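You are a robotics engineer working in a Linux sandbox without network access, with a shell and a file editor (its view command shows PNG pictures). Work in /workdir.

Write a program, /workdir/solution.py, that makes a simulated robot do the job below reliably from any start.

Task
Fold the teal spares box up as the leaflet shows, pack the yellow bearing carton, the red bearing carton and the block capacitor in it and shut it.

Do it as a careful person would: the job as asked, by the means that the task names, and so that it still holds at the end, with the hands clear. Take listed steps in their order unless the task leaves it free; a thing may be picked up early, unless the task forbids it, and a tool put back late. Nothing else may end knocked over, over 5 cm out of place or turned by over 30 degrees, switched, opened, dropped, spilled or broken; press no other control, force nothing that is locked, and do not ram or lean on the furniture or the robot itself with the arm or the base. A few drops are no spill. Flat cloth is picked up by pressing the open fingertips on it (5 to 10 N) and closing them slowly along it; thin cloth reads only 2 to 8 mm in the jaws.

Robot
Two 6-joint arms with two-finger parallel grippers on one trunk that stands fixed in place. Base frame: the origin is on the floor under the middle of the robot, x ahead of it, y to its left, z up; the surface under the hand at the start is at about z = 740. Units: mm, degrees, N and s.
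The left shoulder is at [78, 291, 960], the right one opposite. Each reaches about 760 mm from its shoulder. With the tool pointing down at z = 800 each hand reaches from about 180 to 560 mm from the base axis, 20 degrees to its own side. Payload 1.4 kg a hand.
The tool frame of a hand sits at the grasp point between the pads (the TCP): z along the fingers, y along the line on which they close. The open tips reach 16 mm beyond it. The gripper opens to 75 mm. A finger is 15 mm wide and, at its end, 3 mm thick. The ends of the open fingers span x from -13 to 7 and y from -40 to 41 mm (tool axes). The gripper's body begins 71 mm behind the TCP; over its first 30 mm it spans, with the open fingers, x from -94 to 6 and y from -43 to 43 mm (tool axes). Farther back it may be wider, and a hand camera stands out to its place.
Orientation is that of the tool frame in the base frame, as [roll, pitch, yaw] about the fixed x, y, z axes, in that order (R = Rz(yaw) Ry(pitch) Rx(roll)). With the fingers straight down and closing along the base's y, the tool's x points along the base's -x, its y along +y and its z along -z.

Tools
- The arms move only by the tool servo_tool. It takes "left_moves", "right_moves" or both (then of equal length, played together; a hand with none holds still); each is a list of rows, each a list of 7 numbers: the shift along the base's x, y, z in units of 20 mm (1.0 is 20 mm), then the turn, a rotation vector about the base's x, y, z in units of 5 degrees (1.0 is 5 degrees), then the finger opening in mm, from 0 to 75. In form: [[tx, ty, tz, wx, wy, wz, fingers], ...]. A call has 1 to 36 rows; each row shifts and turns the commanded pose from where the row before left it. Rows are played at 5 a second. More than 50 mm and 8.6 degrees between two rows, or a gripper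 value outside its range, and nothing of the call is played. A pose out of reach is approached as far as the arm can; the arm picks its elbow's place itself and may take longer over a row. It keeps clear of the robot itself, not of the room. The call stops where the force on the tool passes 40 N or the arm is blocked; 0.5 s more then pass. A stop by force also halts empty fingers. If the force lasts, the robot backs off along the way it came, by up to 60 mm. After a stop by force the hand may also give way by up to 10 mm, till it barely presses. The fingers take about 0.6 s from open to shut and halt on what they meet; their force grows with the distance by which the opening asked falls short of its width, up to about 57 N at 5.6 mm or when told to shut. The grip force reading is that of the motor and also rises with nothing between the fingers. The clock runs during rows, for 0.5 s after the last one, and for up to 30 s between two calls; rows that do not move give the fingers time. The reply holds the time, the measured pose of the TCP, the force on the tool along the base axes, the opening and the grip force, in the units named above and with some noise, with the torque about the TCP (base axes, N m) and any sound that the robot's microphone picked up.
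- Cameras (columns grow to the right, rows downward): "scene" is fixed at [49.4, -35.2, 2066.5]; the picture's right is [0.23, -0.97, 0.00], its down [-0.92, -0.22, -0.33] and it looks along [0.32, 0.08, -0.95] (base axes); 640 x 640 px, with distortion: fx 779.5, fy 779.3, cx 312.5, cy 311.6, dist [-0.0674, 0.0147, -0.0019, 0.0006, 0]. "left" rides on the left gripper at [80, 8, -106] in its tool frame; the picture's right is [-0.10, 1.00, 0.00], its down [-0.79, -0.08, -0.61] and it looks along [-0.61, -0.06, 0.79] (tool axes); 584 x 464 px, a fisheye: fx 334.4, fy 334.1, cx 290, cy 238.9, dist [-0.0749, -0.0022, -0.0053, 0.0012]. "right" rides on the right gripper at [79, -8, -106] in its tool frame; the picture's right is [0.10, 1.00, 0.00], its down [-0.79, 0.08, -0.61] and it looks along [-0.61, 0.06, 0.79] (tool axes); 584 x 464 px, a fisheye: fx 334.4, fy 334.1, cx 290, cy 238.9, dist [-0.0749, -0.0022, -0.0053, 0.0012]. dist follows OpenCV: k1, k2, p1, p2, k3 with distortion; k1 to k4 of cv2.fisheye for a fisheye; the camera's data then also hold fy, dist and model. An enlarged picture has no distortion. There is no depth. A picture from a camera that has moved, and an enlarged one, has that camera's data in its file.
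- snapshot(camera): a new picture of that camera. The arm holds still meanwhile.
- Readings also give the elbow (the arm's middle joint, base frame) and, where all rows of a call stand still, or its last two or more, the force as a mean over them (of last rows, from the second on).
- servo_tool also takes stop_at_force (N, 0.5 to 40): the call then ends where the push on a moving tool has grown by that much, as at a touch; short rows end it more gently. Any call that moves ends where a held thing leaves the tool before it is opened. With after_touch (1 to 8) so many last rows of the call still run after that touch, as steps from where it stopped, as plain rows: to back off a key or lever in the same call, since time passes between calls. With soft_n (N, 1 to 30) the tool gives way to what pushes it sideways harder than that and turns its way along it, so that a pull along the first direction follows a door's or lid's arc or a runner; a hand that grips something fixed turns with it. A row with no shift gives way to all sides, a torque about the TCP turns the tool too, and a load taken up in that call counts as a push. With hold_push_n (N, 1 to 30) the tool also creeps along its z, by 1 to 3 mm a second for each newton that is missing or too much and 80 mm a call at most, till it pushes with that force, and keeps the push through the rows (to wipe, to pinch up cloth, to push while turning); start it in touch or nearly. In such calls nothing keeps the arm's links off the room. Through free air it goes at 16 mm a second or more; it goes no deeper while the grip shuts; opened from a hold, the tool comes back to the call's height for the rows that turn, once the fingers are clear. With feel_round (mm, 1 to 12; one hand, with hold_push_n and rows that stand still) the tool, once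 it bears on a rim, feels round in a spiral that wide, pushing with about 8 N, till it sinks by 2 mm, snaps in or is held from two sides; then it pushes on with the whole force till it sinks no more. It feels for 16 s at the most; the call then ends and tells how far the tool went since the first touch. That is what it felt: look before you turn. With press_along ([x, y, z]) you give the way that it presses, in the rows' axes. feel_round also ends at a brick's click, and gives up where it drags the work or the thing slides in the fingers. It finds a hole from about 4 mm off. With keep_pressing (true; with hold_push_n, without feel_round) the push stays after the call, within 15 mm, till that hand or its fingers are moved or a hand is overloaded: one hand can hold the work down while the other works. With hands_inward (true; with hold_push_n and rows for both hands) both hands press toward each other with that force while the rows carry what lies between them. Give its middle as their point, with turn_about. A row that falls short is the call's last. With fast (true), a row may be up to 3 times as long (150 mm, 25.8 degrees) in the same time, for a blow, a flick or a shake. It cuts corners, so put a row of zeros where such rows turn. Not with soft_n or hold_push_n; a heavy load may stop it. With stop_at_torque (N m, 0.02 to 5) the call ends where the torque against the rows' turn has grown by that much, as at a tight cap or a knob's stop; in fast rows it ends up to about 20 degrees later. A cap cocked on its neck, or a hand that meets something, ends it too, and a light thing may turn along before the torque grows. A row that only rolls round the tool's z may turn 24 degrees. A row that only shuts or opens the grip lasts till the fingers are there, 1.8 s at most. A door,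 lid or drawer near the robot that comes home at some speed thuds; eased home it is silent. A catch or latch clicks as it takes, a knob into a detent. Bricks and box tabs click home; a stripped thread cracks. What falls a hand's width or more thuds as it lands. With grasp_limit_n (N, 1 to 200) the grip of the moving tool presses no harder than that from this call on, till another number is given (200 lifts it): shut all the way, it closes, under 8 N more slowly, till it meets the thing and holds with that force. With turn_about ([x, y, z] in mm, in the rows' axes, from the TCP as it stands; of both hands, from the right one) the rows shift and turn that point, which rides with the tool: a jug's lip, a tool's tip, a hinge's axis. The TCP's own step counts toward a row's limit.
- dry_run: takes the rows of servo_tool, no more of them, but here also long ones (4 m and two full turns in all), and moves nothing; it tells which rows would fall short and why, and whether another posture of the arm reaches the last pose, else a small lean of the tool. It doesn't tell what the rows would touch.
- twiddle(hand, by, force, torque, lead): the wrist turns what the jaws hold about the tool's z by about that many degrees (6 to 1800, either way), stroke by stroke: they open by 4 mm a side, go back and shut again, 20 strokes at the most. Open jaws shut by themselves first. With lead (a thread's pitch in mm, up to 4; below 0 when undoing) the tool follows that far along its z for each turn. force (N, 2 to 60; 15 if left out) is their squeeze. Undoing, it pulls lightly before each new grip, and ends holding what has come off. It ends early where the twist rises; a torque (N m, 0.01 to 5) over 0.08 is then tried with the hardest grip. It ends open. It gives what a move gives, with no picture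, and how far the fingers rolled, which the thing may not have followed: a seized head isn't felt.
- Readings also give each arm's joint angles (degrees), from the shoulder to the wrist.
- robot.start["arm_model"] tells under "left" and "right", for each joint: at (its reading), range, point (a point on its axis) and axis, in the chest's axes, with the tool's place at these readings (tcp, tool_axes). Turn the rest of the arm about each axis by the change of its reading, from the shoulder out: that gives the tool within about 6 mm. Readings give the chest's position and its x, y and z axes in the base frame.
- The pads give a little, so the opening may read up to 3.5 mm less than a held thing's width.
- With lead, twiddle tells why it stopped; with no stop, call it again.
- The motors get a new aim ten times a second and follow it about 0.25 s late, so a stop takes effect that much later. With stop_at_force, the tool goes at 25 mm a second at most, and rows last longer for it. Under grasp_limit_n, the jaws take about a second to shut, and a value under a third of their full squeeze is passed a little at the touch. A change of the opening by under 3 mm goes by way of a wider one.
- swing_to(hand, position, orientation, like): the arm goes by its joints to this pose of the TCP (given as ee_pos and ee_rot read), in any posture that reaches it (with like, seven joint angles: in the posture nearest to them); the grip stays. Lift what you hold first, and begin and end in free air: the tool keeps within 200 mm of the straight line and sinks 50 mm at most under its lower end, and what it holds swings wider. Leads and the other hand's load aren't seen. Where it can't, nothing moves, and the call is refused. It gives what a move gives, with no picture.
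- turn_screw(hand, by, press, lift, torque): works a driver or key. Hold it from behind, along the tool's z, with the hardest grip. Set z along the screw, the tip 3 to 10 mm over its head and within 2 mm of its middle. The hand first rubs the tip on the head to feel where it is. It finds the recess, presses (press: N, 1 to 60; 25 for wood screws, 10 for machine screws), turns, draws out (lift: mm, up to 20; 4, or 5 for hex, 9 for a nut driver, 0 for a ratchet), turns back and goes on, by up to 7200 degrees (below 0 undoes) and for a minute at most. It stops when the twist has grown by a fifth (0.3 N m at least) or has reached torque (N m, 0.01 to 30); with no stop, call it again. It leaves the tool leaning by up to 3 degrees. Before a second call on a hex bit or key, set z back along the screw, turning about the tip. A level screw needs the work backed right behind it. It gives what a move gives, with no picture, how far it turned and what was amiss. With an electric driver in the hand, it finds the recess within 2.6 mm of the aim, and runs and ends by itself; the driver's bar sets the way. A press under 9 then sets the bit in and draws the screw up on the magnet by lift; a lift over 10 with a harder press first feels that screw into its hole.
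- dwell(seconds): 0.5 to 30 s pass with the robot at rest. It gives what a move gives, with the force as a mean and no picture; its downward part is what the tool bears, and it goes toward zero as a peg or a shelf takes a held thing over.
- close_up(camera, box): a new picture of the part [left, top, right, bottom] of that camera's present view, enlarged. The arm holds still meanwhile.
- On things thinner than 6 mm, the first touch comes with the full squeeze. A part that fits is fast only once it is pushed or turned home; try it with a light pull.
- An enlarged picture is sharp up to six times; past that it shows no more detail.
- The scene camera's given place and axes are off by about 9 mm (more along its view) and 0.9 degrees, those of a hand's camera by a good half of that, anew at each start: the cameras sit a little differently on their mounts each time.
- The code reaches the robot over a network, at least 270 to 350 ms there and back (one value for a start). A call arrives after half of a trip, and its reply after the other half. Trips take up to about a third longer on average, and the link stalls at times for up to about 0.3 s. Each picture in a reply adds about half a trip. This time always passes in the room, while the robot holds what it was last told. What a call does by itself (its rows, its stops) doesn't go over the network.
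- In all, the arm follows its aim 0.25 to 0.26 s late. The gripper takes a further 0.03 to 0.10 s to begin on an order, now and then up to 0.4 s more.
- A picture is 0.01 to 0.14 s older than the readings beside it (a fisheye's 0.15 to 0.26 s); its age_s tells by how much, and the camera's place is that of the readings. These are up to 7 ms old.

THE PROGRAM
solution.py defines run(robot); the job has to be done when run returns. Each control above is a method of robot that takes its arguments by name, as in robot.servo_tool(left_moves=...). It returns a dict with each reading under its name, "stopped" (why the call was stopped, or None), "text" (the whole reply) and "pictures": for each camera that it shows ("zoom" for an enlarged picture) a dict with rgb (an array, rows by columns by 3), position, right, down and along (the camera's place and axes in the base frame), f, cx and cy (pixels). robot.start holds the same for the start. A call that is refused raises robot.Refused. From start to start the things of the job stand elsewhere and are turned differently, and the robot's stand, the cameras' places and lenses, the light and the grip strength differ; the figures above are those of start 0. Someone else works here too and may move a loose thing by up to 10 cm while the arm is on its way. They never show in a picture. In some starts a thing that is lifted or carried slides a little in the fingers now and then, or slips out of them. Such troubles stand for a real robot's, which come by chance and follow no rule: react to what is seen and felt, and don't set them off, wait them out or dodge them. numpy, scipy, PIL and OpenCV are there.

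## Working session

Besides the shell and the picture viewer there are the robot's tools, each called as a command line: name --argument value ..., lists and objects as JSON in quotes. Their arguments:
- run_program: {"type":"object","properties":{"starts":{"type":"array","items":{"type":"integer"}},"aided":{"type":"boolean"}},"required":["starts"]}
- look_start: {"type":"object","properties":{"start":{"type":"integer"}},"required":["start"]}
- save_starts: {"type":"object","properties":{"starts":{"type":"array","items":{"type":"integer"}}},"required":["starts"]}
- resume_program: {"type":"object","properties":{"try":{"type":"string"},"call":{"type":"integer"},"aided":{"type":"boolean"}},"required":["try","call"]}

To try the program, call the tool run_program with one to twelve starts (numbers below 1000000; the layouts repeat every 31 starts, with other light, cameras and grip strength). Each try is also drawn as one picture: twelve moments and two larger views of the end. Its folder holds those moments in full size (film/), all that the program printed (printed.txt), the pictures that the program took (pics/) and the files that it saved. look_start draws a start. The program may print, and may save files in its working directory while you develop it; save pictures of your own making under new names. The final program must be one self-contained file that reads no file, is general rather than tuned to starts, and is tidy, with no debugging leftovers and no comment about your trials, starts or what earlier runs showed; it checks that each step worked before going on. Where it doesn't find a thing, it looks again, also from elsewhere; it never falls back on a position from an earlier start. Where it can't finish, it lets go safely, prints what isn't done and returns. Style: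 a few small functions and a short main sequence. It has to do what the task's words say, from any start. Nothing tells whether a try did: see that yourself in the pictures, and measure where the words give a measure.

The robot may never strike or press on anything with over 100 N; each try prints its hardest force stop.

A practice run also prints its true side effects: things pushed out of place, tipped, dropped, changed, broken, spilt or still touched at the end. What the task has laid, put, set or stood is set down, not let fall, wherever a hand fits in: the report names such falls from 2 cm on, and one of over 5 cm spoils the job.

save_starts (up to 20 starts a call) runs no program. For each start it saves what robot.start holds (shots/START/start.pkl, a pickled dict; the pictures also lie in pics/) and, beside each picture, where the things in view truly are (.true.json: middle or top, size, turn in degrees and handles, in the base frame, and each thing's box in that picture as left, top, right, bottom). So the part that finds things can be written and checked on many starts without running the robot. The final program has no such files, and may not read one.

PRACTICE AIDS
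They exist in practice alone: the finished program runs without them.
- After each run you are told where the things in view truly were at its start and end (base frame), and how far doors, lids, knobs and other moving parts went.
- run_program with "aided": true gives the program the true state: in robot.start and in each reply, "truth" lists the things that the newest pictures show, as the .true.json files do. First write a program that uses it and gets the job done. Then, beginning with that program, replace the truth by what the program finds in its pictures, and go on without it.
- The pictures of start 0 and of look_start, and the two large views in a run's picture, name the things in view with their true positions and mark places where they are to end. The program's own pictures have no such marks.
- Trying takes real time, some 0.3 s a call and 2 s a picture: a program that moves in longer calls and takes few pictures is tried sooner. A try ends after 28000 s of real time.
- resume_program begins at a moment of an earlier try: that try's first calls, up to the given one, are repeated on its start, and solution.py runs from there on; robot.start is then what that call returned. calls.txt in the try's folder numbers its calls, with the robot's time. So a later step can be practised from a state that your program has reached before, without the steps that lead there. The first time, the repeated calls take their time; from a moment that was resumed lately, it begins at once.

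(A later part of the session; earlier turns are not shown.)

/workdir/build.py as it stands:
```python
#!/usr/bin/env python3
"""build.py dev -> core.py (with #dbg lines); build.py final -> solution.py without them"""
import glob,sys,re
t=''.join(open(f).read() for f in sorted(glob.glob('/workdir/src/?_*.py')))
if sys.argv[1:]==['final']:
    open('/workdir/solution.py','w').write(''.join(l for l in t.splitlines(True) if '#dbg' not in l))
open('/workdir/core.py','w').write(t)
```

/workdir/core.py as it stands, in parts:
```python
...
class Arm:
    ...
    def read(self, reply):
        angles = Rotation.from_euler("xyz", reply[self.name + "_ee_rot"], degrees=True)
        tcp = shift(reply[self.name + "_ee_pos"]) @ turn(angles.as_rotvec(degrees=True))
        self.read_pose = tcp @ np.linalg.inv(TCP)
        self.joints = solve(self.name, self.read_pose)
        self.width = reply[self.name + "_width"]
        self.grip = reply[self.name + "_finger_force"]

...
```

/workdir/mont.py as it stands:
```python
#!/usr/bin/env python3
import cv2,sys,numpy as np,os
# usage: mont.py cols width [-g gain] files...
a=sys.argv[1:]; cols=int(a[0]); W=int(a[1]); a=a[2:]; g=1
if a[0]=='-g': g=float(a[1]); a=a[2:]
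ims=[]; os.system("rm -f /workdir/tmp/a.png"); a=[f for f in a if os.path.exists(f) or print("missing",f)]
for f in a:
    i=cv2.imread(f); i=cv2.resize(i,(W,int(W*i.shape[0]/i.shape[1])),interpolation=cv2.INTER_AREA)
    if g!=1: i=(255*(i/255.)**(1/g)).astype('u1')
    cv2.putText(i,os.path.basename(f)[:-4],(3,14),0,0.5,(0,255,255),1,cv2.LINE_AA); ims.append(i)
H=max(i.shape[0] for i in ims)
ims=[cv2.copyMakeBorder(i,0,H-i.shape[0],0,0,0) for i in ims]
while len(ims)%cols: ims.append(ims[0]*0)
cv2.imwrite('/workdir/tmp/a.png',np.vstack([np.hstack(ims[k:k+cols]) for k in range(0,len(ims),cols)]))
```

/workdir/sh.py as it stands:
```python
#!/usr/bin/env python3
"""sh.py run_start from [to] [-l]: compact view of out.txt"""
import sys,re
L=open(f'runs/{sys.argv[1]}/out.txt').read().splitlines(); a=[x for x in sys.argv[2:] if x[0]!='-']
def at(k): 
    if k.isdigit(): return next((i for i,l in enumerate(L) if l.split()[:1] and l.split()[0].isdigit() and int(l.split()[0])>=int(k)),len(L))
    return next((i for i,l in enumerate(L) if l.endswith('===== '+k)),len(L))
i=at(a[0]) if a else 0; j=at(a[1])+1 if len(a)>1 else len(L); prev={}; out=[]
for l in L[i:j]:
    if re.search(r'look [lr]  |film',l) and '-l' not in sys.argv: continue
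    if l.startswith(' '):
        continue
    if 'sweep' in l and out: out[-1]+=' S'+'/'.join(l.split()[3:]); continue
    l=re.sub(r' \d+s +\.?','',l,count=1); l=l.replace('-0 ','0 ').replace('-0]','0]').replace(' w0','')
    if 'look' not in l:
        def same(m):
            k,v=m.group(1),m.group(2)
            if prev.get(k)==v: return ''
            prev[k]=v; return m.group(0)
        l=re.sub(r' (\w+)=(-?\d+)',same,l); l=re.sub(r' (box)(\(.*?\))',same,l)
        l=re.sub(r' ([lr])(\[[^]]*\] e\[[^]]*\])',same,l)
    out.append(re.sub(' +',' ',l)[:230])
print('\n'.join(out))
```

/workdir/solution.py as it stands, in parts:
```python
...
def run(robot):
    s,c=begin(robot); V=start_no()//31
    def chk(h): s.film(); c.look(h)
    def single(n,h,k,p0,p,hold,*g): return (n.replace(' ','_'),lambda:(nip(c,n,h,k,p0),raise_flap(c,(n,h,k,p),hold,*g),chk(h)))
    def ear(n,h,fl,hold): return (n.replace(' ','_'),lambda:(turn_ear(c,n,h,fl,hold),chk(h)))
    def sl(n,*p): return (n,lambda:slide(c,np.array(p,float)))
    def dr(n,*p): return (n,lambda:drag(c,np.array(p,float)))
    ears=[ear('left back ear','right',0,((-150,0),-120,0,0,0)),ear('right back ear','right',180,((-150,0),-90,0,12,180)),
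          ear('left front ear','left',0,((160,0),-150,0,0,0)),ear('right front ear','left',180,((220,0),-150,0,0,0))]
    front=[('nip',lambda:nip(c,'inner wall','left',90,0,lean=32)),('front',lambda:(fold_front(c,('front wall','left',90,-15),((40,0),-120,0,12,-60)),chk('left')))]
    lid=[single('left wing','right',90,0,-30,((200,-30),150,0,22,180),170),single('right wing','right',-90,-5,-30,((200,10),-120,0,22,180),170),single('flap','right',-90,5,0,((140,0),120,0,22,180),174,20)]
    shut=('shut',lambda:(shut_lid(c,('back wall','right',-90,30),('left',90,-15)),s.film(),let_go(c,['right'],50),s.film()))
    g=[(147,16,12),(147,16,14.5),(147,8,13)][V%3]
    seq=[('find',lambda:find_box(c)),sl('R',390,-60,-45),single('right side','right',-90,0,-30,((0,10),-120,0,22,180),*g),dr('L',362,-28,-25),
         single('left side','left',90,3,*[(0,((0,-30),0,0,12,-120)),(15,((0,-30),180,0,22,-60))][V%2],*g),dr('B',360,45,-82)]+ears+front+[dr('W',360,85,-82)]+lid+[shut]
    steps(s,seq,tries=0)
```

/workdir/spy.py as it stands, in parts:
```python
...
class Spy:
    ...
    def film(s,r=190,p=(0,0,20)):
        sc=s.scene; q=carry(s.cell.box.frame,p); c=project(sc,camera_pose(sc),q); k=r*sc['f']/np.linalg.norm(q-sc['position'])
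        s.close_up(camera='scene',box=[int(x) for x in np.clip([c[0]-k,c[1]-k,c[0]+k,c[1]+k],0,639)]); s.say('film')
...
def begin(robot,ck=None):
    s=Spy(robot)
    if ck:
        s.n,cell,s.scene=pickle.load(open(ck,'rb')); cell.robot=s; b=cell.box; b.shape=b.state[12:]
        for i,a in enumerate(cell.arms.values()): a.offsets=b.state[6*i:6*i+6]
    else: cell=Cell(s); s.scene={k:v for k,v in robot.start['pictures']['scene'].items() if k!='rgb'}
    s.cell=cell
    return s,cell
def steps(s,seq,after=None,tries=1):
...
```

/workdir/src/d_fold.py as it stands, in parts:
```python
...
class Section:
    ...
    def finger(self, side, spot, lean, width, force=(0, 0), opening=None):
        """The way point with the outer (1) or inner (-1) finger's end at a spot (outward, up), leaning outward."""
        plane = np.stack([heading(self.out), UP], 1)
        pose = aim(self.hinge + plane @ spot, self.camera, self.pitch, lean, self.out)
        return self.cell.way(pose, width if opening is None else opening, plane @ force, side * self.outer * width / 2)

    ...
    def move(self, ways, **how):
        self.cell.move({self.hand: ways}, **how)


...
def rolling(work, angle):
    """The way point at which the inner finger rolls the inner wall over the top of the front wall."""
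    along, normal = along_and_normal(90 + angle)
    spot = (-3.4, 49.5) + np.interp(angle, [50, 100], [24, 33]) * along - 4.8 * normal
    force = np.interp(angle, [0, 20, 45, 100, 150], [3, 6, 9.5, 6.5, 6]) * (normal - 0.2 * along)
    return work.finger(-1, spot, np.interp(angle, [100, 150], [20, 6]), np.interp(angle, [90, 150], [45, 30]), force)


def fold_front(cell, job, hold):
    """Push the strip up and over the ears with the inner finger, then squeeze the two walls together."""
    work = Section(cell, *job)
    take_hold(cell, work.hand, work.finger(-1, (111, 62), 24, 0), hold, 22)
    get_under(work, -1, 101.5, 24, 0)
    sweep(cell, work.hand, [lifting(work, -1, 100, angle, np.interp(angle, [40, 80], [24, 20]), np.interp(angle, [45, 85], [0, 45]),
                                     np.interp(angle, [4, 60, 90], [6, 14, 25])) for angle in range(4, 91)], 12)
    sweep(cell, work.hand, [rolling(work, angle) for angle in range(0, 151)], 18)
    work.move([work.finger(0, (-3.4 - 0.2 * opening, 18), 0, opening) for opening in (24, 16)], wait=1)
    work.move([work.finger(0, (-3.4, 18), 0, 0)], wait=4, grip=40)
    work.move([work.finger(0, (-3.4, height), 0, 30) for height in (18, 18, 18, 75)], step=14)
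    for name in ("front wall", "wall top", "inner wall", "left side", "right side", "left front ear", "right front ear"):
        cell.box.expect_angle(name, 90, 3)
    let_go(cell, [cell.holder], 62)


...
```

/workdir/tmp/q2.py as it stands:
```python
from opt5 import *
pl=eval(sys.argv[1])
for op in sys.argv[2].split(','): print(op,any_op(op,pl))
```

run_program --starts '[22,53,82]' --aided true

```text
start 22: the program ran to its end; ended at 469 s after 196 calls; force stops 0; side effects: none; picture: runs/028_start22/film.png
truly, at the start (base frame, mm): teal spares box middle [483.0, 2.0, 741.0], turned -157.0 degrees; bearing carton middle [335.0, 324.0, 748.0], turned 118.0 degrees; teal spares box inside top [484.0, 0.0, 743.0], turned -157.0 degrees; bearing carton middle [542.0, 443.0, 748.0], turned -41.0 degrees; block capacitor middle [280.0, -210.0, 750.0], turned 137.0 degrees; teal spares box inner wall middle [425.0, 140.0, 741.0], turned to 0.0 degrees (shut 90.0, open 0.0); teal spares box wall top middle [435.0, 115.0, 741.0], turned to -0.0 degrees (shut 90.0, open 0.0); teal spares box right side middle [391.0, -38.0, 741.0], turned to -0.0 degrees (shut 90.0, open 0.0); teal spares box right front ear middle [353.0, 52.0, 741.0], turned to -0.0 degrees (shut 90.0, open 0.0); teal spares box front wall middle [446.0, 90.0, 741.0], turned to -0.0 degrees (shut 90.0, open 0.0); teal spares box right back ear middle [428.0, -125.0, 741.0], turned to 0.0 degrees (shut 90.0, open 0.0); teal spares box left front ear middle [538.0, 131.0, 741.0], turned to -0.0 degrees (shut 90.0, open 0.0); teal spares box back wall middle [521.0, -87.0, 741.0], turned to -0.0 degrees (shut 90.0, open 0.0); teal spares box right lid wing middle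 [474.0, -208.0, 741.0], turned to 0.0 degrees (shut 90.0, open 0.0); teal spares box left side middle [576.0, 41.0, 741.0], turned to -0.0 degrees (shut 90.0, open 0.0); teal spares box lid middle [556.0, -170.0, 741.0], turned to 0.0 degrees (shut 90.0, open 0.0)
truly, at the end (base frame, mm): teal spares box middle [362.0, 28.0, 741.0], turned -173.0 degrees; bearing carton middle [335.0, 324.0, 748.0], turned 118.0 degrees; teal spares box inside top [362.0, 26.0, 743.0], turned -173.0 degrees; bearing carton middle [542.0, 443.0, 748.0], turned -41.0 degrees; block capacitor middle [248.0, -213.0, 750.0], turned 116.0 degrees; teal spares box inner wall middle [352.0, 108.0, 800.0], turned to 36.7 degrees (shut 90.0, open 0.0); teal spares box wall top middle [349.0, 127.0, 783.0], turned to 55.0 degrees (shut 90.0, open 0.0); teal spares box left front ear middle [402.0, 102.0, 768.0], turned to 89.2 degrees (shut 90.0, open 0.0); teal spares box front wall middle [351.0, 114.0, 760.0], turned to 51.7 degrees (shut 90.0, open 0.0); teal spares box right front ear middle [305.0, 90.0, 767.0], turned to 89.2 degrees (shut 90.0, open 0.0); teal spares box left back ear middle [422.0, -34.0, 767.0], turned to 88.1 degrees (shut 90.0, open 0.0); teal spares box right back ear middle [320.0, -47.0, 767.0], turned to 89.1 degrees (shut 90.0, open 0.0); teal spares box left side middle [440.0, 38.0, 766.0], turned to 85.9 degrees (shut 90.0, open 0.0); teal spares box right side middle [285.0, 18.0, 766.0], turned to 86.4 degrees (shut 90.0, open 0.0); teal spares box back wall middle [374.0, -67.0, 742.0], turned to 0.1 degrees (shut 90.0, open 0.0); teal spares box lid middle [386.0, -157.0, 742.0], turned to -0.2 degrees (shut 90.0, open 0.0)
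truly, parts that move: teal spares box inner wall turns from 90 (shut) to 0 (open) degrees: 0 at the start, 0 to 72.4 on the way, 36.7 at the end; teal spares box wall top turns from 90 (shut) to 0 (open) degrees: -0 at the start, -0.2 to 97.7 on the way, 55 at the end; teal spares box right side turns from 90 (shut) to 0 (open) degrees: -0 at the start, -0 to 144 on the way, 86.4 at the end; teal spares box right front ear turns from 90 (shut) to 0 (open) degrees: -0 at the start, -22.1 to 155.2 on the way, 89.2 at the end; teal spares box front wall turns from 90 (shut) to 0 (open) degrees: -0 at the start, -1.2 to 90.7 on the way, 51.7 at the end; teal spares box right back ear turns from 90 (shut) to 0 (open) degrees: 0 at the start, -20.7 to 156 on the way, 89.1 at the end; teal spares box left front ear turns from 90 (shut) to 0 (open) degrees: -0 at the start, -20.4 to 151.8 on the way, 89.2 at the end; teal spares box back wall turns from 90 (shut) to 0 (open) degrees: -0 at the start, -0.6 to 1.8 on the way, 0.1 at the end

start 53: the program ran to its end; ended at 465 s after 198 calls; force stops 0; side effects: none; picture: runs/028_start53/film.png
truly, at the start (base frame, mm): teal spares box middle [483.0, 2.0, 741.0], turned -157.0 degrees; bearing carton middle [335.0, 324.0, 748.0], turned 118.0 degrees; teal spares box inside top [484.0, 0.0, 743.0], turned -157.0 degrees; bearing carton middle [542.0, 443.0, 748.0], turned -41.0 degrees; block capacitor middle [280.0, -210.0, 750.0], turned 137.0 degrees; teal spares box right side middle [391.0, -38.0, 741.0], turned to -0.0 degrees (shut 90.0, open 0.0); teal spares box right back ear middle [428.0, -125.0, 741.0], turned to 0.0 degrees (shut 90.0, open 0.0); teal spares box right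 front ear middle [353.0, 52.0, 741.0], turned to -0.0 degrees (shut 90.0, open 0.0); teal spares box inner wall middle [425.0, 140.0, 741.0], turned to 0.0 degrees (shut 90.0, open 0.0); teal spares box right lid wing middle [474.0, -208.0, 741.0], turned to 0.0 degrees (shut 90.0, open 0.0); teal spares box wall top middle [435.0, 115.0, 741.0], turned to -0.0 degrees (shut 90.0, open 0.0); teal spares box back wall middle [521.0, -86.0, 741.0], turned to -0.0 degrees (shut 90.0, open 0.0); teal spares box front wall middle [446.0, 90.0, 741.0], turned to -0.0 degrees (shut 90.0, open 0.0); teal spares box lid middle [556.0, -170.0, 741.0], turned to 0.0 degrees (shut 90.0, open 0.0); teal spares box left front ear middle [538.0, 131.0, 741.0], turned to -0.0 degrees (shut 90.0, open 0.0); teal spares box left side middle [576.0, 41.0, 741.0], turned to -0.0 degrees (shut 90.0, open 0.0)
truly, at the end (base frame, mm): teal spares box middle [363.0, 30.0, 741.0], turned -174.0 degrees; bearing carton middle [335.0, 324.0, 748.0], turned 118.0 degrees; teal spares box inside top [363.0, 28.0, 743.0], turned -174.0 degrees; bearing carton middle [542.0, 443.0, 748.0], turned -41.0 degrees; block capacitor middle [240.0, -215.0, 750.0], turned 109.0 degrees; teal spares box inner wall middle [355.0, 111.0, 800.0], turned to 35.9 degrees (shut 90.0, open 0.0); teal spares box wall top middle [353.0, 130.0, 783.0], turned to 54.0 degrees (shut 90.0, open 0.0); teal spares box front wall middle [354.0, 116.0, 760.0], turned to 51.5 degrees (shut 90.0, open 0.0); teal spares box left front ear middle [404.0, 103.0, 766.0], turned to 89.2 degrees (shut 90.0, open 0.0); teal spares box right back ear middle [320.0, -44.0, 767.0], turned to 88.7 degrees (shut 90.0, open 0.0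); teal spares box right front ear middle [308.0, 93.0, 767.0], turned to 89.2 degrees (shut 90.0, open 0.0); teal spares box left back ear middle [421.0, -34.0, 766.0], turned to 87.4 degrees (shut 90.0, open 0.0); teal spares box right side middle [286.0, 22.0, 766.0], turned to 86.8 degrees (shut 90.0, open 0.0); teal spares box back wall middle [373.0, -65.0, 742.0], turned to 0.1 degrees (shut 90.0, open 0.0); teal spares box left side middle [440.0, 38.0, 766.0], turned to 88.1 degrees (shut 90.0, open 0.0); teal spares box lid middle [383.0, -155.0, 742.0], turned to -0.2 degrees (shut 90.0, open 0.0)
truly, parts that move: teal spares box right side turns from 90 (shut) to 0 (open) degrees: -0 at the start, -0 to 144.6 on the way, 86.8 at the end; teal spares box right back ear turns from 90 (shut) to 0 (open) degrees: 0 at the start, -20 to 155.8 on the way, 88.7 at the end; teal spares box right front ear turns from 90 (shut) to 0 (open) degrees: -0 at the start, -23.8 to 155.4 on the way, 89.2 at the end; teal spares box inner wall turns from 90 (shut) to 0 (open) degrees: 0 at the start, 0 to 71.6 on the way, 35.9 at the end; teal spares box right lid wing turns from 90 (shut) to 0 (open) degrees: 0 at the start, 0 to 0.6 on the way, 0.4 at the end; teal spares box wall top turns from 90 (shut) to 0 (open) degrees: -0 at the start, -0.2 to 96.9 on the way, 54 at the end; teal spares box back wall turns from 90 (shut) to 0 (open) degrees: -0 at the start, -0.8 to 0.5 on the way, 0.1 at the end; teal spares box front wall turns from 90 (shut) to 0 (open) degrees: -0 at the start, -1.8 to 90.6 on the way, 51.5 at the end

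start 82: the program ran to its end; ended at 462 s after 195 calls; force stops 0; side effects: none; picture: runs/028_start82/film.png
truly, at the start (base frame, mm): teal spares box middle [403.0, -59.0, 741.0], turned 139.0 degrees; bearing carton middle [419.0, 452.0, 748.0], turned -101.0 degrees; teal spares box inside top [402.0, -60.0, 743.0], turned 139.0 degrees; bearing carton middle [552.0, 269.0, 748.0], turned 132.0 degrees; block capacitor middle [418.0, -336.0, 750.0], turned 151.0 degrees; teal spares box back wall middle [340.0, -131.0, 741.0], turned to -0.0 degrees (shut 90.0, open 0.0); teal spares box right back ear middle [264.0, -65.0, 741.0], turned to 0.0 degrees (shut 90.0, open 0.0); teal spares box lid middle [281.0, -200.0, 741.0], turned to 0.0 degrees (shut 90.0, open 0.0); teal spares box right side middle [327.0, 7.0, 741.0], turned to -0.0 degrees (shut 90.0, open 0.0); teal spares box right front ear middle [391.0, 81.0, 741.0], turned to -0.0 degrees (shut 90.0, open 0.0); teal spares box right lid wing middle [211.0, -143.0, 741.0], turned to 0.0 degrees (shut 90.0, open 0.0); teal spares box left back ear middle [416.0, -197.0, 741.0], turned to 0.0 degrees (shut 90.0, open 0.0); teal spares box left side middle [479.0, -125.0, 741.0], turned to -0.0 degrees (shut 90.0, open 0.0); teal spares box left lid wing middle [347.0, -261.0, 741.0], turned to 0.0 degrees (shut 90.0, open 0.0); teal spares box front wall middle [465.0, 13.0, 741.0], turned to -0.0 degrees (shut 90.0, open 0.0); teal spares box lid flap middle [225.0, -265.0, 741.0], turned to 0.0 degrees (shut 90.0, open 0.0)
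truly, at the end (base frame, mm): teal spares box middle [365.0, 51.0, 741.0], turned -169.0 degrees; bearing carton middle [419.0, 452.0, 748.0], turned -101.0 degrees; teal spares box inside top [366.0, 49.0, 743.0], turned -169.0 degrees; bearing carton middle [552.0, 269.0, 748.0], turned 132.0 degrees; block capacitor middle [501.0, -359.0, 750.0], turned 132.0 degrees; teal spares box inner wall middle [350.0, 130.0, 800.0], turned to 35.9 degrees (shut 90.0, open 0.0); teal spares box wall top middle [346.0, 149.0, 783.0], turned to 54.3 degrees (shut 90.0, open 0.0); teal spares box front wall middle [349.0, 136.0, 761.0], turned to 51.9 degrees (shut 90.0, open 0.0); teal spares box left front ear middle [401.0, 127.0, 768.0], turned to 89.2 degrees (shut 90.0, open 0.0); teal spares box right back ear middle [328.0, -27.0, 768.0], turned to 88.1 degrees (shut 90.0, open 0.0); teal spares box right front ear middle [304.0, 109.0, 768.0], turned to 88.6 degrees (shut 90.0, open 0.0); teal spares box left back ear middle [429.0, -8.0, 767.0], turned to 87.9 degrees (shut 90.0, open 0.0); teal spares box right side middle [288.0, 36.0, 766.0], turned to 85.1 degrees (shut 90.0, open 0.0); teal spares box back wall middle [384.0, -43.0, 742.0], turned to 0.1 degrees (shut 90.0, open 0.0); teal spares box left side middle [442.0, 66.0, 766.0], turned to 85.9 degrees (shut 90.0, open 0.0); teal spares box lid middle [401.0, -132.0, 742.0], turned to -0.2 degrees (shut 90.0, open 0.0)
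truly, parts that move: teal spares box back wall turns from 90 (shut) to 0 (open) degrees: -0 at the start, -0.9 to 0.6 on the way, 0.1 at the end; teal spares box right back ear turns from 90 (shut) to 0 (open) degrees: 0 at the start, -16.9 to 155.5 on the way, 88.1 at the end; teal spares box lid turns from 90 (shut) to 0 (open) degrees: 0 at the start, -0.2 to 0.7 on the way, -0.2 at the end; teal spares box right side turns from 90 (shut) to 0 (open) degrees: -0 at the start, -0 to 142.2 on the way, 85.1 at the end; teal spares box right front ear turns from 90 (shut) to 0 (open) degrees: -0 at the start, -17 to 155.6 on the way, 88.6 at the end; teal spares box right lid wing turns from 90 (shut) to 0 (open) degrees: 0 at the start, 0 to 0.5 on the way, 0.4 at the end; teal spares box left back ear turns from 90 (shut) to 0 (open) degrees: 0 at the start, -21 to 155.5 on the way, 87.9 at the end; teal spares box left side turns from 90 (shut) to 0 (open) degrees: -0 at the start, -0 to 143.7 on the way, 85.9 at the end
```

```bash
cd /workdir; grep -n "=====" runs/028_start53/out.txt; ./sh.py 028_start53 170 | cut -c1-250; ls runs/028_start53/pics | tail -4
```

```text
7:8 12s ===== find
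24:24 45s ===== R
67:56 121s ===== right_side
76:63 138s ===== L
125:98 217s ===== left_side
134:105 236s ===== B
150:119 276s ===== left_back_ear
166:133 315s ===== right_back_ear
182:147 355s ===== left_front_ear
198:161 395s ===== right_front_ear
208:169 414s ===== nip
170 l[-182 -1 63] e[0 -1 0] r[40 -1 65] e[0 -1 0] box(363,30,1,-84,t0) rbe=89 lbe=88 iw=12 rs=87 ls=88 rfe=89 lfe=92 
172 r[39 -1 11] e[-1 -1 -1] 
173 r[39 0 6] e[-1 0 3] F[0 0 -22] box(363,30,0,-84,t0) 
175 l[-185 0 10] e[-2 0 -1] r[34 1 6] e[0 1 3] F[0 0 -22] 
176 l[-183 -1 2] e[0 -1 0] F[0 0 -2] r[34 1 6] e[0 2 3] F[0 0 -22] 
177 l[-178 -2 3] e[-2 -2 0] F[4 0 -1] r[34 1 6] e[0 1 3] F[-2 0 -22] 
178 l[-170 -2 25] e[-2 -2 3] F[4 0 1] F[-2 0 -22] iw=25 wt=8 fw=3  S12/13/1.0
179 l[-160 -2 44] e[-1 -2 2] F[4 0 1] F[-2 0 -22] iw=30 wt=12 fw=12  S25/26/0.9
180 l[-146 -1 61] e[0 -1 3] F[3 0 1] F[-1 0 -22] iw=31 wt=13 fw=24  S38/39/0.9
181 l[-134 -1 73] e[0 -1 4] w10 F[2 0 2] r[34 0 5] e[1 1 3] F[-1 0 -22] iw=30 fw=39  S51/53/0.8
182 l[-115 -1 82] e[3 -1 7] w28 F[2 0 1] r[34 0 6] e[1 1 3] F[-1 0 -22] iw=28 wt=12 fw=59  S65/68/0.8
183 l[-96 0 79] e[4 0 6] w44 F[2 0 0] r[34 0 5] e[1 1 3] F[-1 0 -22] iw=24 wt=9 fw=81  S80/82/0.8
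184 l[-84 0 76] e[5 0 4] w44 F[2 0 0] r[34 0 6] e[0 1 3] F[-1 0 -22] iw=23 fw=90 rfe=90  S86/86/0.8
185 l[-78 1 73] e[8 1 5] w44 F[4 0 -2] r[33 1 6] e[0 2 3] F[-2 0 -22] iw=29 wt=13 fw=91  S18/32/1.0
186 l[-68 0 61] e[6 0 -1] w44 F[4 0 -6] r[33 1 6] e[0 1 3] F[-2 0 -22] wt=33 iw=35  S50/62/0.8
187 l[-63 1 50] e[-2 1 -4] w44 F[1 0 -7] r[34 0 5] e[1 1 3] F[0 0 -22] wt=54 rfe=92  S80/83/0.8
188 l[-62 1 38] e[-7 1 -4] w42 F[-1 0 -6] r[35 -1 5] e[2 0 2] F[1 0 -22] wt=74 rfe=94 rs=88  S101/112/0.8
189 l[-66 0 30] e[-9 0 0] w35 F[-3 0 -4] r[36 0 5] e[2 1 3] F[2 0 -22] wt=97 fw=88 lfe=90 rfe=90 rs=90 ls=90  S130/144/0.8
190 l[-67 1 30] e[-5 1 7] w31 F[-5 0 -2] r[35 -1 5] e[2 0 2] F[2 0 -22] iw=40  S150/148/0.8
191 l[-69 -1 29] e[-5 -1 10] w18 r[35 0 5] e[1 1 2] F[0 0 -22] wt=96 iw=63 fw=89 
192 l[-69 -1 29] e[-1 -1 10] w16 r[35 0 5] e[1 0 2] F[0 0 -22] wt=89 iw=72 fw=90 rs=89 ls=89 
193 l[-68 2 77] e[0 2 0] w30 F[0 0 -22] iw=36 wt=54 fw=52 lfe=89 rfe=89 rs=87 ls=88 
194 r[33 -3 64] e[-1 -2 -1] lbe=87 
196look l lost 87 84 [364.5 35.9 -82.1] off [2.3 0.6 -0.9 2.7 -0.1 1.0] fw=90 wt=90 iw=90 ls=90 lfe=90 lbe=88 rs=90 rfe=90 rbe=89
196look l lost again 74 68 [364.5 35.9 -82.1] off [2.3 0.6 -0.9 2.7 -0.1 1.0] fw=90 wt=90 iw=90 ls=90 lfe=90 lbe=88 rs=90 rfe=90 rbe=89
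196TROUBLE the box does not show as expected
198 l[-69 4 85] e[0 2 0] w46 r[32 -3 84] e[-1 0 -1] w16 
236_left.json
236_left.png
237_zoom.json
237_zoom.png
```

```bash
cd /workdir; ls runs/028_start53/pics | tr '\n' ' ' | sed 's/[0-9a-z_]*\.json//g' | cut -c1-1500; ls runs/028_start53/film; grep -n "^19[0-4] " runs/028_start{22,82}/out.txt | cut -c1-330;  grep -n "^18[89] " runs/028_start{22,82}/out.txt | cut -c1-330
```

```text
 000_left.png  000_right.png  000_scene.png  005_zoom.png  006_left.png  009_zoom.png  010_right.png  013_left.png  014_right.png  021_left.png  023_left.png  024_right.png  031_left.png  033_right.png  044_left.png  048_right.png  073_zoom.png  074_right.png  077_right.png  083_right.png  085_left.png  095_right.png  099_left.png  124_zoom.png  125_left.png  128_left.png  134_left.png  136_left.png  139_right.png  149_zoom.png  150_right.png  153_left.png  156_right.png  165_zoom.png  166_right.png  169_right.png  172_left.png  181_zoom.png  182_left.png  185_right.png  188_left.png  197_zoom.png  198_left.png  200_left.png  209_right.png  212_left.png  235_zoom.png  236_left.png  237_zoom.png 
00_0s.png
01_24s.png
02_45s.png
03_70s.png
04_93s.png
05_127s.png
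06_155s.png
07_199s.png
08_250s.png
09_321s.png
10_381s.png
11_465s.png
runs/028_start22/out.txt:241:190 458s   . l[-68 -1 28] e[-0 -1 8] w17 r[34 1 6] e[1 2 3] w0 F[0 0 -22] box(362,28,0,-83,t0) wt=88 iw=72 fw=90 lfe=90 rfe=90 rbe=89 lbe=88 rs=89 ls=89   
runs/028_start22/out.txt:242:191 461s   . l[-66 1 76] e[2 1 -0] w30 r[34 1 6] e[1 2 3] w0 F[0 0 -22] box(362,28,0,-83,t0) iw=37 rbe=89 lbe=88 wt=55 fw=52 lfe=89 rfe=89 rs=86 ls=86   
runs/028_start22/out.txt:243:192 464s   . r[32 2 66] e[-2 1 1] w0 box(362,28,0,-83,t0) iw=37 wt=55 fw=52 lfe=89 lbe=88 rbe=89 rfe=89 ls=86 rs=86   
runs/028_start22/out.txt:244:193 464s film
runs/028_start22/out.txt:245:194 464s look l lost 84 98 [365.4 31.9 -81.2] off [2.2 0.8 -1.1 2.4 0.5 1.6] fw=90 wt=90 iw=90 ls=90 lfe=90 lbe=88 rs=90 rfe=90 rbe=89
runs/028_start22/out.txt:246:194 464s look l lost again 74 61 [365.4 31.9 -81.2] off [2.2 0.8 -1.1 2.4 0.5 1.6] fw=90 wt=90 iw=90 ls=90 lfe=90 lbe=88 rs=90 rfe=90 rbe=89
runs/028_start22/out.txt:247:194 464s TROUBLE the box does not show as expected
runs/028_start82/out.txt:242:190 454s   . l[-68 1 77] e[-0 1 0] w30 r[31 -2 5] e[-1 -1 2] w0 F[0 0 -22] box(365,51,0,-79,t0) iw=36 rbe=88 wt=54 lbe=88 fw=52 lfe=89 rfe=89 rs=85 ls=86   
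runs/028_start82/out.txt:243:191 457s   . r[32 -4 64] e[0 -1 -0] w0 box(365,51,0,-79,t0) iw=36 wt=54 fw=52 rbe=88 lfe=89 lbe=88 rfe=89 rs=85 ls=86   
runs/028_start82/out.txt:244:192 457s film
runs/028_start82/out.txt:245:193 457s look l lost 87 80 [365.1 33.2 -81.6] off [-1.9 0.8 -2.0 -0.4 -0.1 0.7] fw=90 wt=90 iw=90 ls=90 lfe=90 lbe=88 rs=90 rfe=90 rbe=88
runs/028_start82/out.txt:246:193 457s look l lost again 72 59 [365.1 33.2 -81.6] off [-1.9 0.8 -2.0 -0.4 -0.1 0.7] fw=90 wt=90 iw=90 ls=90 lfe=90 lbe=88 rs=90 rfe=90 rbe=88
runs/028_start82/out.txt:247:193 457s TROUBLE the box does not show as expected
runs/028_start82/out.txt:248:194 457s film
runs/028_start22/out.txt:238:188 454s   . l[-67 0 29] e[-4 0 5] w31 F[-4 0 -2] r[36 -1 5] e[3 -0 2] w0 F[2 -0 -22] box(362,28,0,-83,t0) wt=98 iw=41 fw=89 lfe=90 rbe=89 rfe=90 lbe=88 rs=90 ls=90   
runs/028_start22/out.txt:239:188 454s    sweep 150 150 0.8
runs/028_start22/out.txt:240:189 456s   . l[-69 -1 28] e[-4 -1 8] w18 r[34 1 6] e[1 2 3] w0 F[0 0 -22] box(362,28,0,-83,t0) wt=95 iw=64 fw=89 lfe=90 rbe=89 rfe=90 lbe=88 rs=90 ls=90   
runs/028_start82/out.txt:240:188 449s   . l[-68 -2 27] e[-3 -2 7] w18 r[31 -2 5] e[-1 -1 2] w0 F[0 0 -22] box(365,51,0,-79,t0) wt=96 iw=63 fw=89 lfe=90 rfe=90 rbe=88 lbe=88 rs=90 ls=90   
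runs/028_start82/out.txt:241:189 451s   . l[-68 -2 27] e[0 -2 7] w18 r[31 -2 5] e[-1 -1 2] w0 F[0 0 -22] box(365,51,0,-79,t0) wt=89 iw=71 fw=90 lfe=90 rfe=90 rbe=88 lbe=88 rs=89 ls=89   
```

```bash
cd /workdir; ./mont.py 2 700 runs/028_start53/pics/236_left.png runs/028_start53/pics/237_zoom.png runs/028_start53/pics/00[3-6]_zoom.png
```

```text
(no output)
```

View /workdir/tmp/a.png

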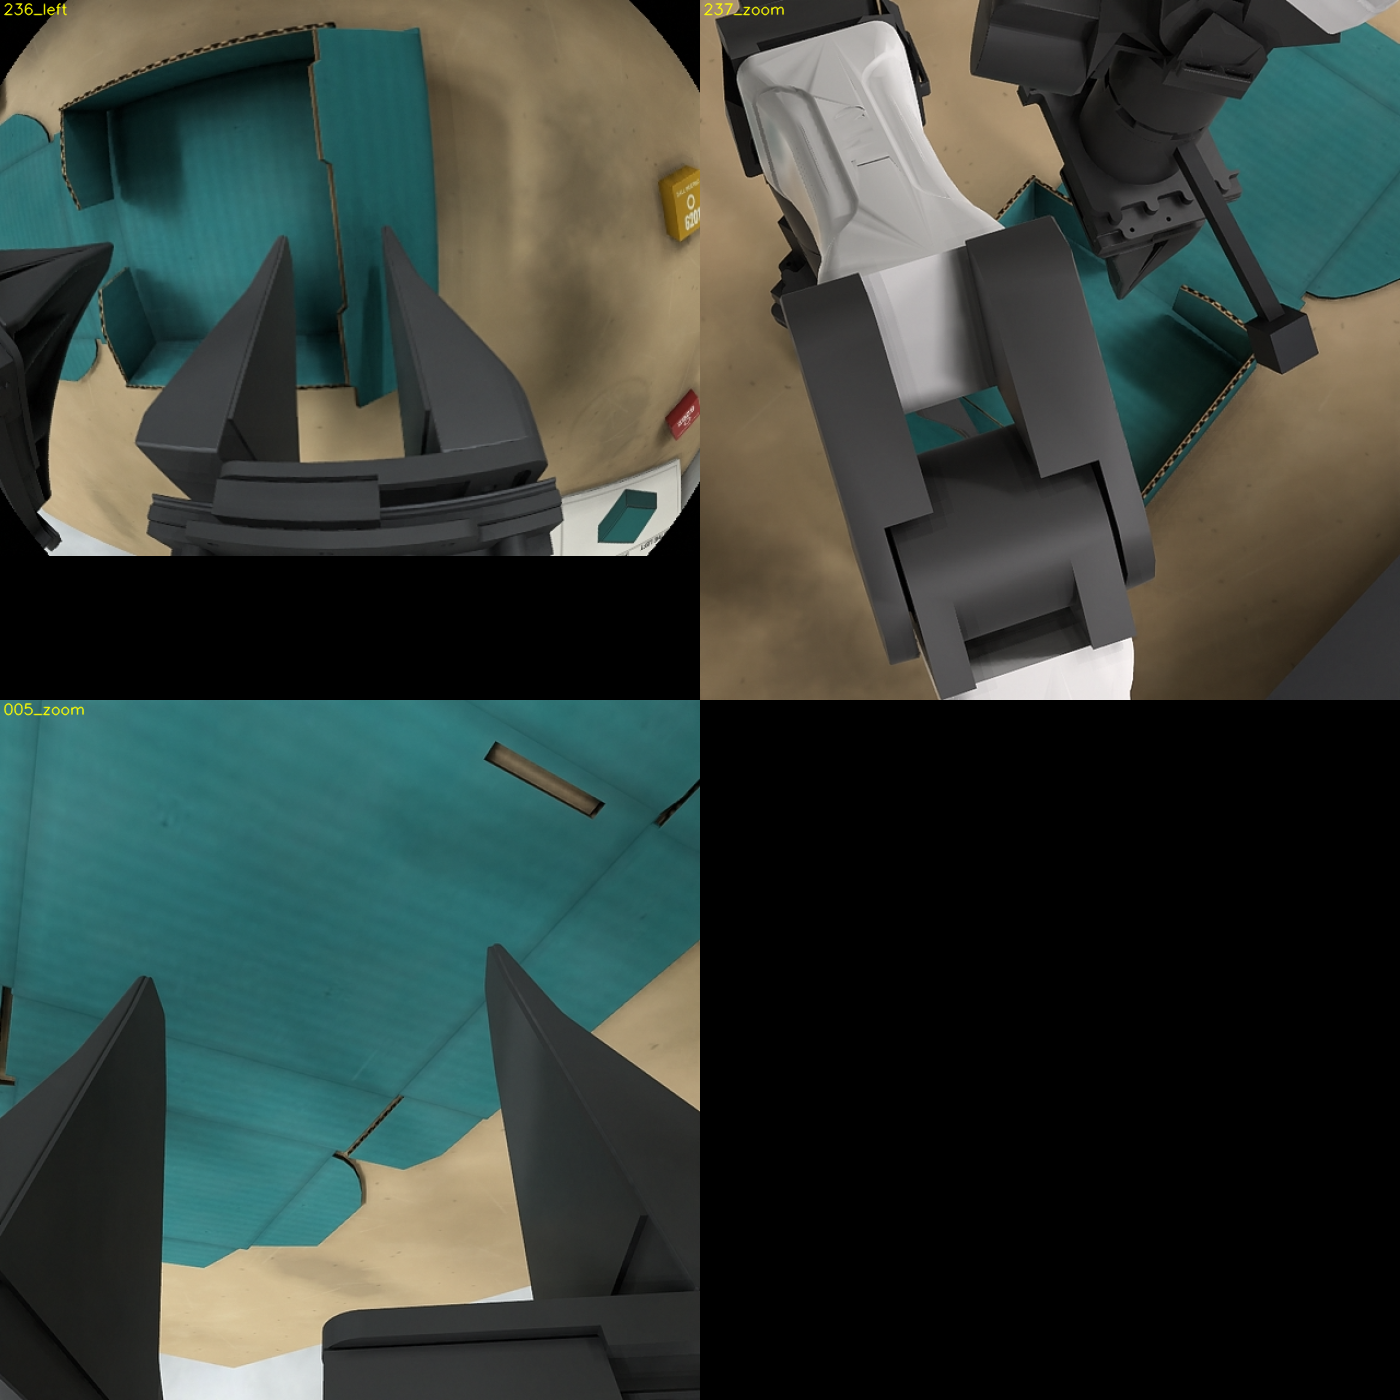

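```bash
cd /workdir
python3 - <<'E'
p='src/d_fold.py'; s=open(p).read()
s=s.replace("np.interp(angle, [100, 150], [20, 6]), np.interp(angle, [90, 150], [45, 30]), force)","np.interp(angle, [90, 150], [20, -4]), np.interp(angle, [90, 150], [45, 34]), force)")
s=s.replace('''    work.move([work.finger(0, (-3.4 - 0.2 * opening, 18), 0, opening) for opening in (24, 16)], wait=1)
    work.move([work.finger(0, (-3.4, 18), 0, 0)], wait=4, grip=40)
    work.move([work.finger(0, (-3.4, height), 0, 30) for height in (18, 18, 18, 75)], step=14)
''','''    work.move([work.finger(-1, (-19, 20), -14, 30, (3, -5))], wait=1)
    work.move([work.finger(0, (-1, 22), -14, 0, (0, -4))], wait=6, grip=35)
    cell.robot.film()  #dbg
    work.move([work.finger(0, (-1, 22), -14, 0, (0, -4))], wait=3, grip=11)
    work.move([work.finger(0, (1, 22), -22, 0, (0, -6))], wait=3, grip=11)
    work.move([work.finger(0, (-1, height), -14, 40) for height in (22, 22, 22, 75)], step=14)
''')
open(p,'w').write(s)
E
./build.py; cd tmp; cat fake.py | head -40; time python3 q2.py "(360,45,-82)" "front wall"
```

```text
import sys,pickle,itertools; sys.path.insert(0,'/workdir')
from core import *
import core
np.set_printoptions(precision=0,suppress=True,linewidth=200)
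ST=pickle.load(open('/workdir/shots/0/start.pkl','rb'))
class Null:
    start=ST
    def __getattr__(s,k): return lambda *a,**k:None
class FArm:
    def __init__(s,n): s.name=n; s.way=Way(np.eye(4),0); s.adrift=False; s.grip=20
    pose=property(lambda s:s.way.pose); width=property(lambda s:s.way.width)
class Fake(Cell):
    """records both hands' ways in the box frame (box at the origin)"""
    def __init__(s,angles={}):
        super().__init__(Null()); s.arms={h:FArm(h) for h in HANDS}; s.both=[]
        for n,a in angles.items(): s.box.expect_angle(n,a)
    def play(s,routes,grip=200):
        for ways in side_by_side(routes):
            for h,w in ways.items(): s.arms[h].way=w
            s.both.append([a.way for a in s.arms.values()])
    def travel(s,**g): s.play({h:[w] for h,w in g.items()})
    def look(s,*a,**k): pass
core.sweep=lambda cell,h,w,stride: cell.move({h:w[::stride]+w[-1:]})
def record(fn,*args,angles={},every=3):
    c=Fake(angles); fn(c,*args); b=c.both[::every]+c.both[-1:]; record.w=np.array([[w.width for w in x] for x in b])
    return np.array([[shift(-UP*TABLE)@w.pose for w in x] for x in b]),np.array([[w.push for w in x] for x in b])
def postures(rec,place,k):
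    P,F=rec; T=on_table(place); h=HANDS[k]; q=solve(h,T@P[:,k]); f=(F[:,k].reshape(-1,2,3)@T[:3,:3].T).reshape(-1,6)
    return np.concatenate([q,q+give(h,q,f)])
def single(h,q):
    """joint margin (deg), room margin (mm)"""
    jm=np.minimum(q-JOINT_RANGE[:,0],JOINT_RANGE[:,1]-q).min(); b=balls(h,q); r=BALLS[:,4]
    body=np.maximum(b[...,0]-r-165,b[...,2]-r-885).min()
    leaf=np.maximum(570+.3*(b[...,2]-740)-b[...,0]-r,-30-b[...,1]-r)[:len(q)//2].min()
    return jm,body,leaf
def margins(rec,place):
    q=[postures(rec,place,k) for k in (0,1)]; s=[single(h,x) for h,x in zip(HANDS,q)]
    return np.array([s[0][0],s[1][0],min(s[0][1],s[1][1]),min(s[0][2],s[1][2]),clearance(*q).min()])
SC=np.array([2,2,1,1.5,1])
def score(m): return (m*SC).min()
front wall (8, ('left', 90, -15), ((40, 0), -120, 0, 22, -60), [8, 97, 79, 22, 16])
real	0m12.803s
user	0m12.278s
sys	0m0.822s
```

```bash
cd /workdir; python3 - <<'E'
p='solution.py'; s=open(p).read()
s=s.replace("s,c=begin(robot);","s,c=begin(robot,'/workdir/runs/028_start53/ck_nip.pkl');").replace("steps(s,seq,tries=0)","steps(s,seq,'nip',tries=0)").replace("((40,0),-120,0,12,-60)","((40,0),-120,0,22,-60)")
open(p,'w').write(s)
E
sed -n 168,172p runs/028_start53/calls.txt | cut -c1-200
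```

```text
168 410.6 s servo_tool
169 413.5 s servo_tool
170 416.9 s servo_tool
171 417.2 s snapshot
172 419.6 s servo_tool
```

resume_program --try "028_start53" --call 169 --aided true

```text
start 53: the program ran to its end; ended at 499 s after 44 calls; force stops 0; side effects: none; picture: runs/029_start53/film.png
truly, at the start (base frame, mm): teal spares box middle [483.0, 2.0, 741.0], turned -157.0 degrees; bearing carton middle [335.0, 324.0, 748.0], turned 118.0 degrees; teal spares box inside top [484.0, 0.0, 743.0], turned -157.0 degrees; bearing carton middle [542.0, 443.0, 748.0], turned -41.0 degrees; block capacitor middle [280.0, -210.0, 750.0], turned 137.0 degrees; teal spares box right side middle [391.0, -38.0, 741.0], turned to -0.0 degrees (shut 90.0, open 0.0); teal spares box right back ear middle [428.0, -125.0, 741.0], turned to 0.0 degrees (shut 90.0, open 0.0); teal spares box right front ear middle [353.0, 52.0, 741.0], turned to -0.0 degrees (shut 90.0, open 0.0); teal spares box inner wall middle [425.0, 140.0, 741.0], turned to 0.0 degrees (shut 90.0, open 0.0); teal spares box right lid wing middle [474.0, -208.0, 741.0], turned to 0.0 degrees (shut 90.0, open 0.0); teal spares box wall top middle [435.0, 115.0, 741.0], turned to -0.0 degrees (shut 90.0, open 0.0); teal spares box back wall middle [521.0, -86.0, 741.0], turned to -0.0 degrees (shut 90.0, open 0.0); teal spares box front wall middle [446.0, 90.0, 741.0], turned to -0.0 degrees (shut 90.0, open 0.0); teal spares box lid middle [556.0, -170.0, 741.0], turned to 0.0 degrees (shut 90.0, open 0.0); teal spares box left front ear middle [538.0, 131.0, 741.0], turned to -0.0 degrees (shut 90.0, open 0.0); teal spares box left side middle [576.0, 41.0, 741.0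], turned to -0.0 degrees (shut 90.0, open 0.0)
truly, at the end (base frame, mm): teal spares box middle [355.0, 79.0, 742.0], turned -175.0 degrees; bearing carton middle [335.0, 324.0, 748.0], turned 118.0 degrees; teal spares box inside top [355.0, 77.0, 743.0], turned -175.0 degrees; bearing carton middle [542.0, 443.0, 748.0], turned -41.0 degrees; block capacitor middle [249.0, -208.0, 750.0], turned 131.0 degrees; teal spares box left lid wing middle [461.0, -102.0, 745.0], turned to 10.7 degrees (shut 90.0, open 0.0); teal spares box lid middle [371.0, -107.0, 741.0], turned to 0.0 degrees (shut 90.0, open 0.0); teal spares box lid flap middle [379.0, -192.0, 742.0], turned to 0.6 degrees (shut 90.0, open 0.0); teal spares box left back ear middle [410.0, 14.0, 766.0], turned to 88.1 degrees (shut 90.0, open 0.0); teal spares box back wall middle [363.0, -17.0, 742.0], turned to -0.0 degrees (shut 90.0, open 0.0); teal spares box wall top middle [349.0, 147.0, 790.0], turned to 77.7 degrees (shut 90.0, open 0.0); teal spares box front wall middle [348.0, 150.0, 766.0], turned to 89.5 degrees (shut 90.0, open 0.0); teal spares box inner wall middle [349.0, 143.0, 767.0], turned to 101.2 degrees (shut 90.0, open 0.0); teal spares box right front ear middle [301.0, 143.0, 766.0], turned to 89.6 degrees (shut 90.0, open 0.0); teal spares box right lid wing middle [282.0, -118.0, 742.0], turned to 0.6 degrees (shut 90.0, open 0.0); teal spares box left front ear middle [396.0, 151.0, 766.0], turned to 89.6 degrees (shut 90.0, open 0.0)
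truly, parts that move: teal spares box right side turns from 90 (shut) to 0 (open) degrees: -0 at the start, -0 to 144.7 on the way, 89.4 at the end; teal spares box right back ear turns from 90 (shut) to 0 (open) degrees: 0 at the start, -20.3 to 155.1 on the way, 88.3 at the end; teal spares box right front ear turns from 90 (shut) to 0 (open) degrees: -0 at the start, -24 to 156.1 on the way, 89.6 at the end; teal spares box inner wall turns from 90 (shut) to 0 (open) degrees: 0 at the start, 0 to 112 on the way, 101.2 at the end; teal spares box right lid wing turns from 90 (shut) to 0 (open) degrees: 0 at the start, 0 to 0.6 on the way, 0.6 at the end; teal spares box wall top turns from 90 (shut) to 0 (open) degrees: -0 at the start, -0.2 to 95.8 on the way, 77.7 at the end; teal spares box back wall turns from 90 (shut) to 0 (open) degrees: -0 at the start, -0.8 to 0.8 on the way, -0 at the end; teal spares box front wall turns from 90 (shut) to 0 (open) degrees: -0 at the start, -0.7 to 90.6 on the way, 89.5 at the end
```

```bash
cd /workdir; cut -c1-260 runs/029_start53/out.txt | sed -n '22,80p' | sed 's/box([^)]*)//; s/rbe=.. //; s/lbe=.. //'; ls runs/029_start53/pics | grep png | tr '\n' ' '
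```

```text
184 437s    sweep 18 31 1.0
185 439s   . l[-68 -1 62] e[6 -1 -0] w45 F[4 -0 -6] r[34 -1 7] e[1 -0 4] w0 F[-2 0 -22]  wt=27 iw=39 fw=91 lfe=91 rfe=90 rs=87 ls=88   
185 439s    sweep 49 60 0.8
186 440s   . l[-64 -0 49] e[-2 -0 -5] w45 F[1 -0 -7] r[35 -3 6] e[3 -2 3] w0 F[-1 0 -22]  wt=49 iw=40 fw=90 lfe=91 rfe=91 rs=87 ls=88   
186 440s    sweep 78 83 0.8
187 442s   . l[-63 -1 39] e[-7 -1 -5] w43 F[-1 0 -6] r[35 -3 5] e[3 -2 3] w0 F[1 -0 -22]  wt=70 iw=40 fw=91 lfe=91 rfe=93 rs=87 ls=88   
187 442s    sweep 101 117 0.8
188 445s   . l[-68 -1 33] e[-8 -1 2] w37 F[-4 0 -3] r[35 -3 6] e[3 -2 3] w0 F[2 -0 -22]  wt=89 iw=45 fw=87 lfe=89 rfe=89 rs=89 ls=89   
188 445s    sweep 135 147 0.8
189 446s   . l[-73 -1 23] e[-6 -1 -2] w30 F[-3 0 -5] r[35 -3 6] e[2 -2 3] w0 F[2 -0 -22]  iw=63 wt=96 fw=89 lfe=90 rfe=90 rs=90 ls=90   
190 449s   . l[-77 -2 25] e[-6 -2 2] w14 F[0 0 -4] r[35 -3 5] e[3 -2 3] w0 F[0 0 -22]  iw=112 wt=68 fw=90 lfe=90 rfe=90 rs=90 ls=90   
191 449s film
192 451s   . l[-77 -2 25] e[-6 -2 2] w14 F[0 0 -4] r[35 -3 5] e[3 -2 3] w0 F[0 0 -22]  iw=111 wt=68 fw=90 lfe=90 rfe=90 rs=90 ls=90   
193 453s   . l[-78 -1 26] e[-6 -1 2] w18 F[0 0 -6] r[35 -3 6] e[3 -2 3] w0 F[0 0 -22]  iw=102 wt=78 fw=90 lfe=90 rfe=90 rs=90 ls=90   
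194 455s   . l[-71 1 76] e[-0 1 -1] w40 r[35 -3 5] e[2 -1 3] w0 F[0 0 -22]  wt=78 iw=101 fw=90 lfe=90 rfe=90 rs=90 ls=89   
195 458s   . r[34 -4 64] e[-1 -1 -0] w0  wt=78 iw=101 fw=90 lfe=90 rfe=90 rs=90 ls=89   
196 458s film
197 458s look l  117 24 [367.4 38.3 -82.3] off [2.1 0.9 -1.5 2.8 -0.0 1.0] fw=86 wt=90 iw=90 ls=89 lfe=90 rs=89 rfe=90 rbe=90
197 458s ===== front
197 458s drag left side left 90 0 45.0
198 466s   . l[-0 78 72] e[-0 1 -3] w50 r[320 -82 145] e[-0 -1 -0] w75  ls=89 lfe=90 wt=78 iw=101 fw=90 rfe=90 rs=90   
199 466s look l  162 31 [367.9 38.8 -82.7] off [2.1 0.9 -1.5 3.0 -0.3 1.0] fw=87 wt=91 iw=90 ls=89 lfe=90 rs=89 rfe=90 rbe=90
200 469s   . l[1 78 27] e[1 1 1] w50  ls=89 lfe=90 iw=101 wt=78 fw=90 rfe=90 rs=90   
201 472s   . l[-1 77 23] e[-1 1 -3] w2  ls=90 lfe=90 iw=101 wt=78 fw=90 rfe=90 rs=90   
202 475s   . l[-47 75 24] e[1 0 -2] w2  ls=90 lfe=90 iw=101 wt=78 fw=90 rfe=90 rs=89   
203 477s   . l[-0 76 75] e[-0 -0 0] w40  ls=90 lfe=90 wt=78 iw=101 fw=90 rfe=90 rs=89   
204 477s look l  177 27 [361.0 87.6 -82.5] off [2.0 1.0 -1.6 2.9 -0.6 0.9] fw=88 wt=91 iw=90 ls=90 lfe=90 rs=89 rfe=90 rbe=89
204 477s ===== W
205 484s   . r[200 83 61] e[0 -0 0] w67 l[-204 -5 147] e[0 -1 2] w75  wt=78 fw=90 iw=101 rfe=90 lfe=90   
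206 484s look r  100 0 [360.1 85.5 -82.7] off [2.1 -0.4 -0.2 -1.9 3.0 5.5] fw=87 wt=91 iw=90 ls=90 lfe=90 rs=89 rfe=90 rbe=89
207 487s   . r[199 83 10] e[-1 -1 0] w67  wt=78 fw=90 iw=101 rfe=90   
208 489s   . r[200 85 5] e[0 2 3] w67 F[0 0 -18]  wt=78 fw=90 iw=101 rfe=90   
208 489s    felt [2.2 0.1 3.4] [0.3 0.2 0.1]
209 490s   . r[200 85 5] e[0 -0 0] w67 F[0 0 -23]  wt=78 fw=90 iw=101 rfe=90   
210 492s   . r[199 84 5] e[-2 1 1] w60 F[-0 -1 -23]  wt=78 fw=90 iw=101 rfe=90   
211 495s   . r[197 89 18] e[-3 8 3] w44 F[-0 -6 -25]  llw=11 wt=78 fw=90 iw=101 rfe=90  stopped in row 4 (right hand): the arm was blocked (hand on something outside); the commanded pose is now the measured one 
211 495s TROUBLE a move was stopped: stopped in row 4 (right hand): the arm was blocked (hand on something outside); the commanded pose is now the measured one
212 495s film
213 499s   . l[-205 -7 147] e[-1 -2 0] w75 r[201 77 82] e[2 -6 -3] w60  llw=11 wt=78 fw=90 iw=101 rfe=90 lfe=90   
211_right.png 214_left.png 233_zoom.png 238_zoom.png 239_left.png 241_left.png 247_left.png 249_right.png 256_zoom.png 
```

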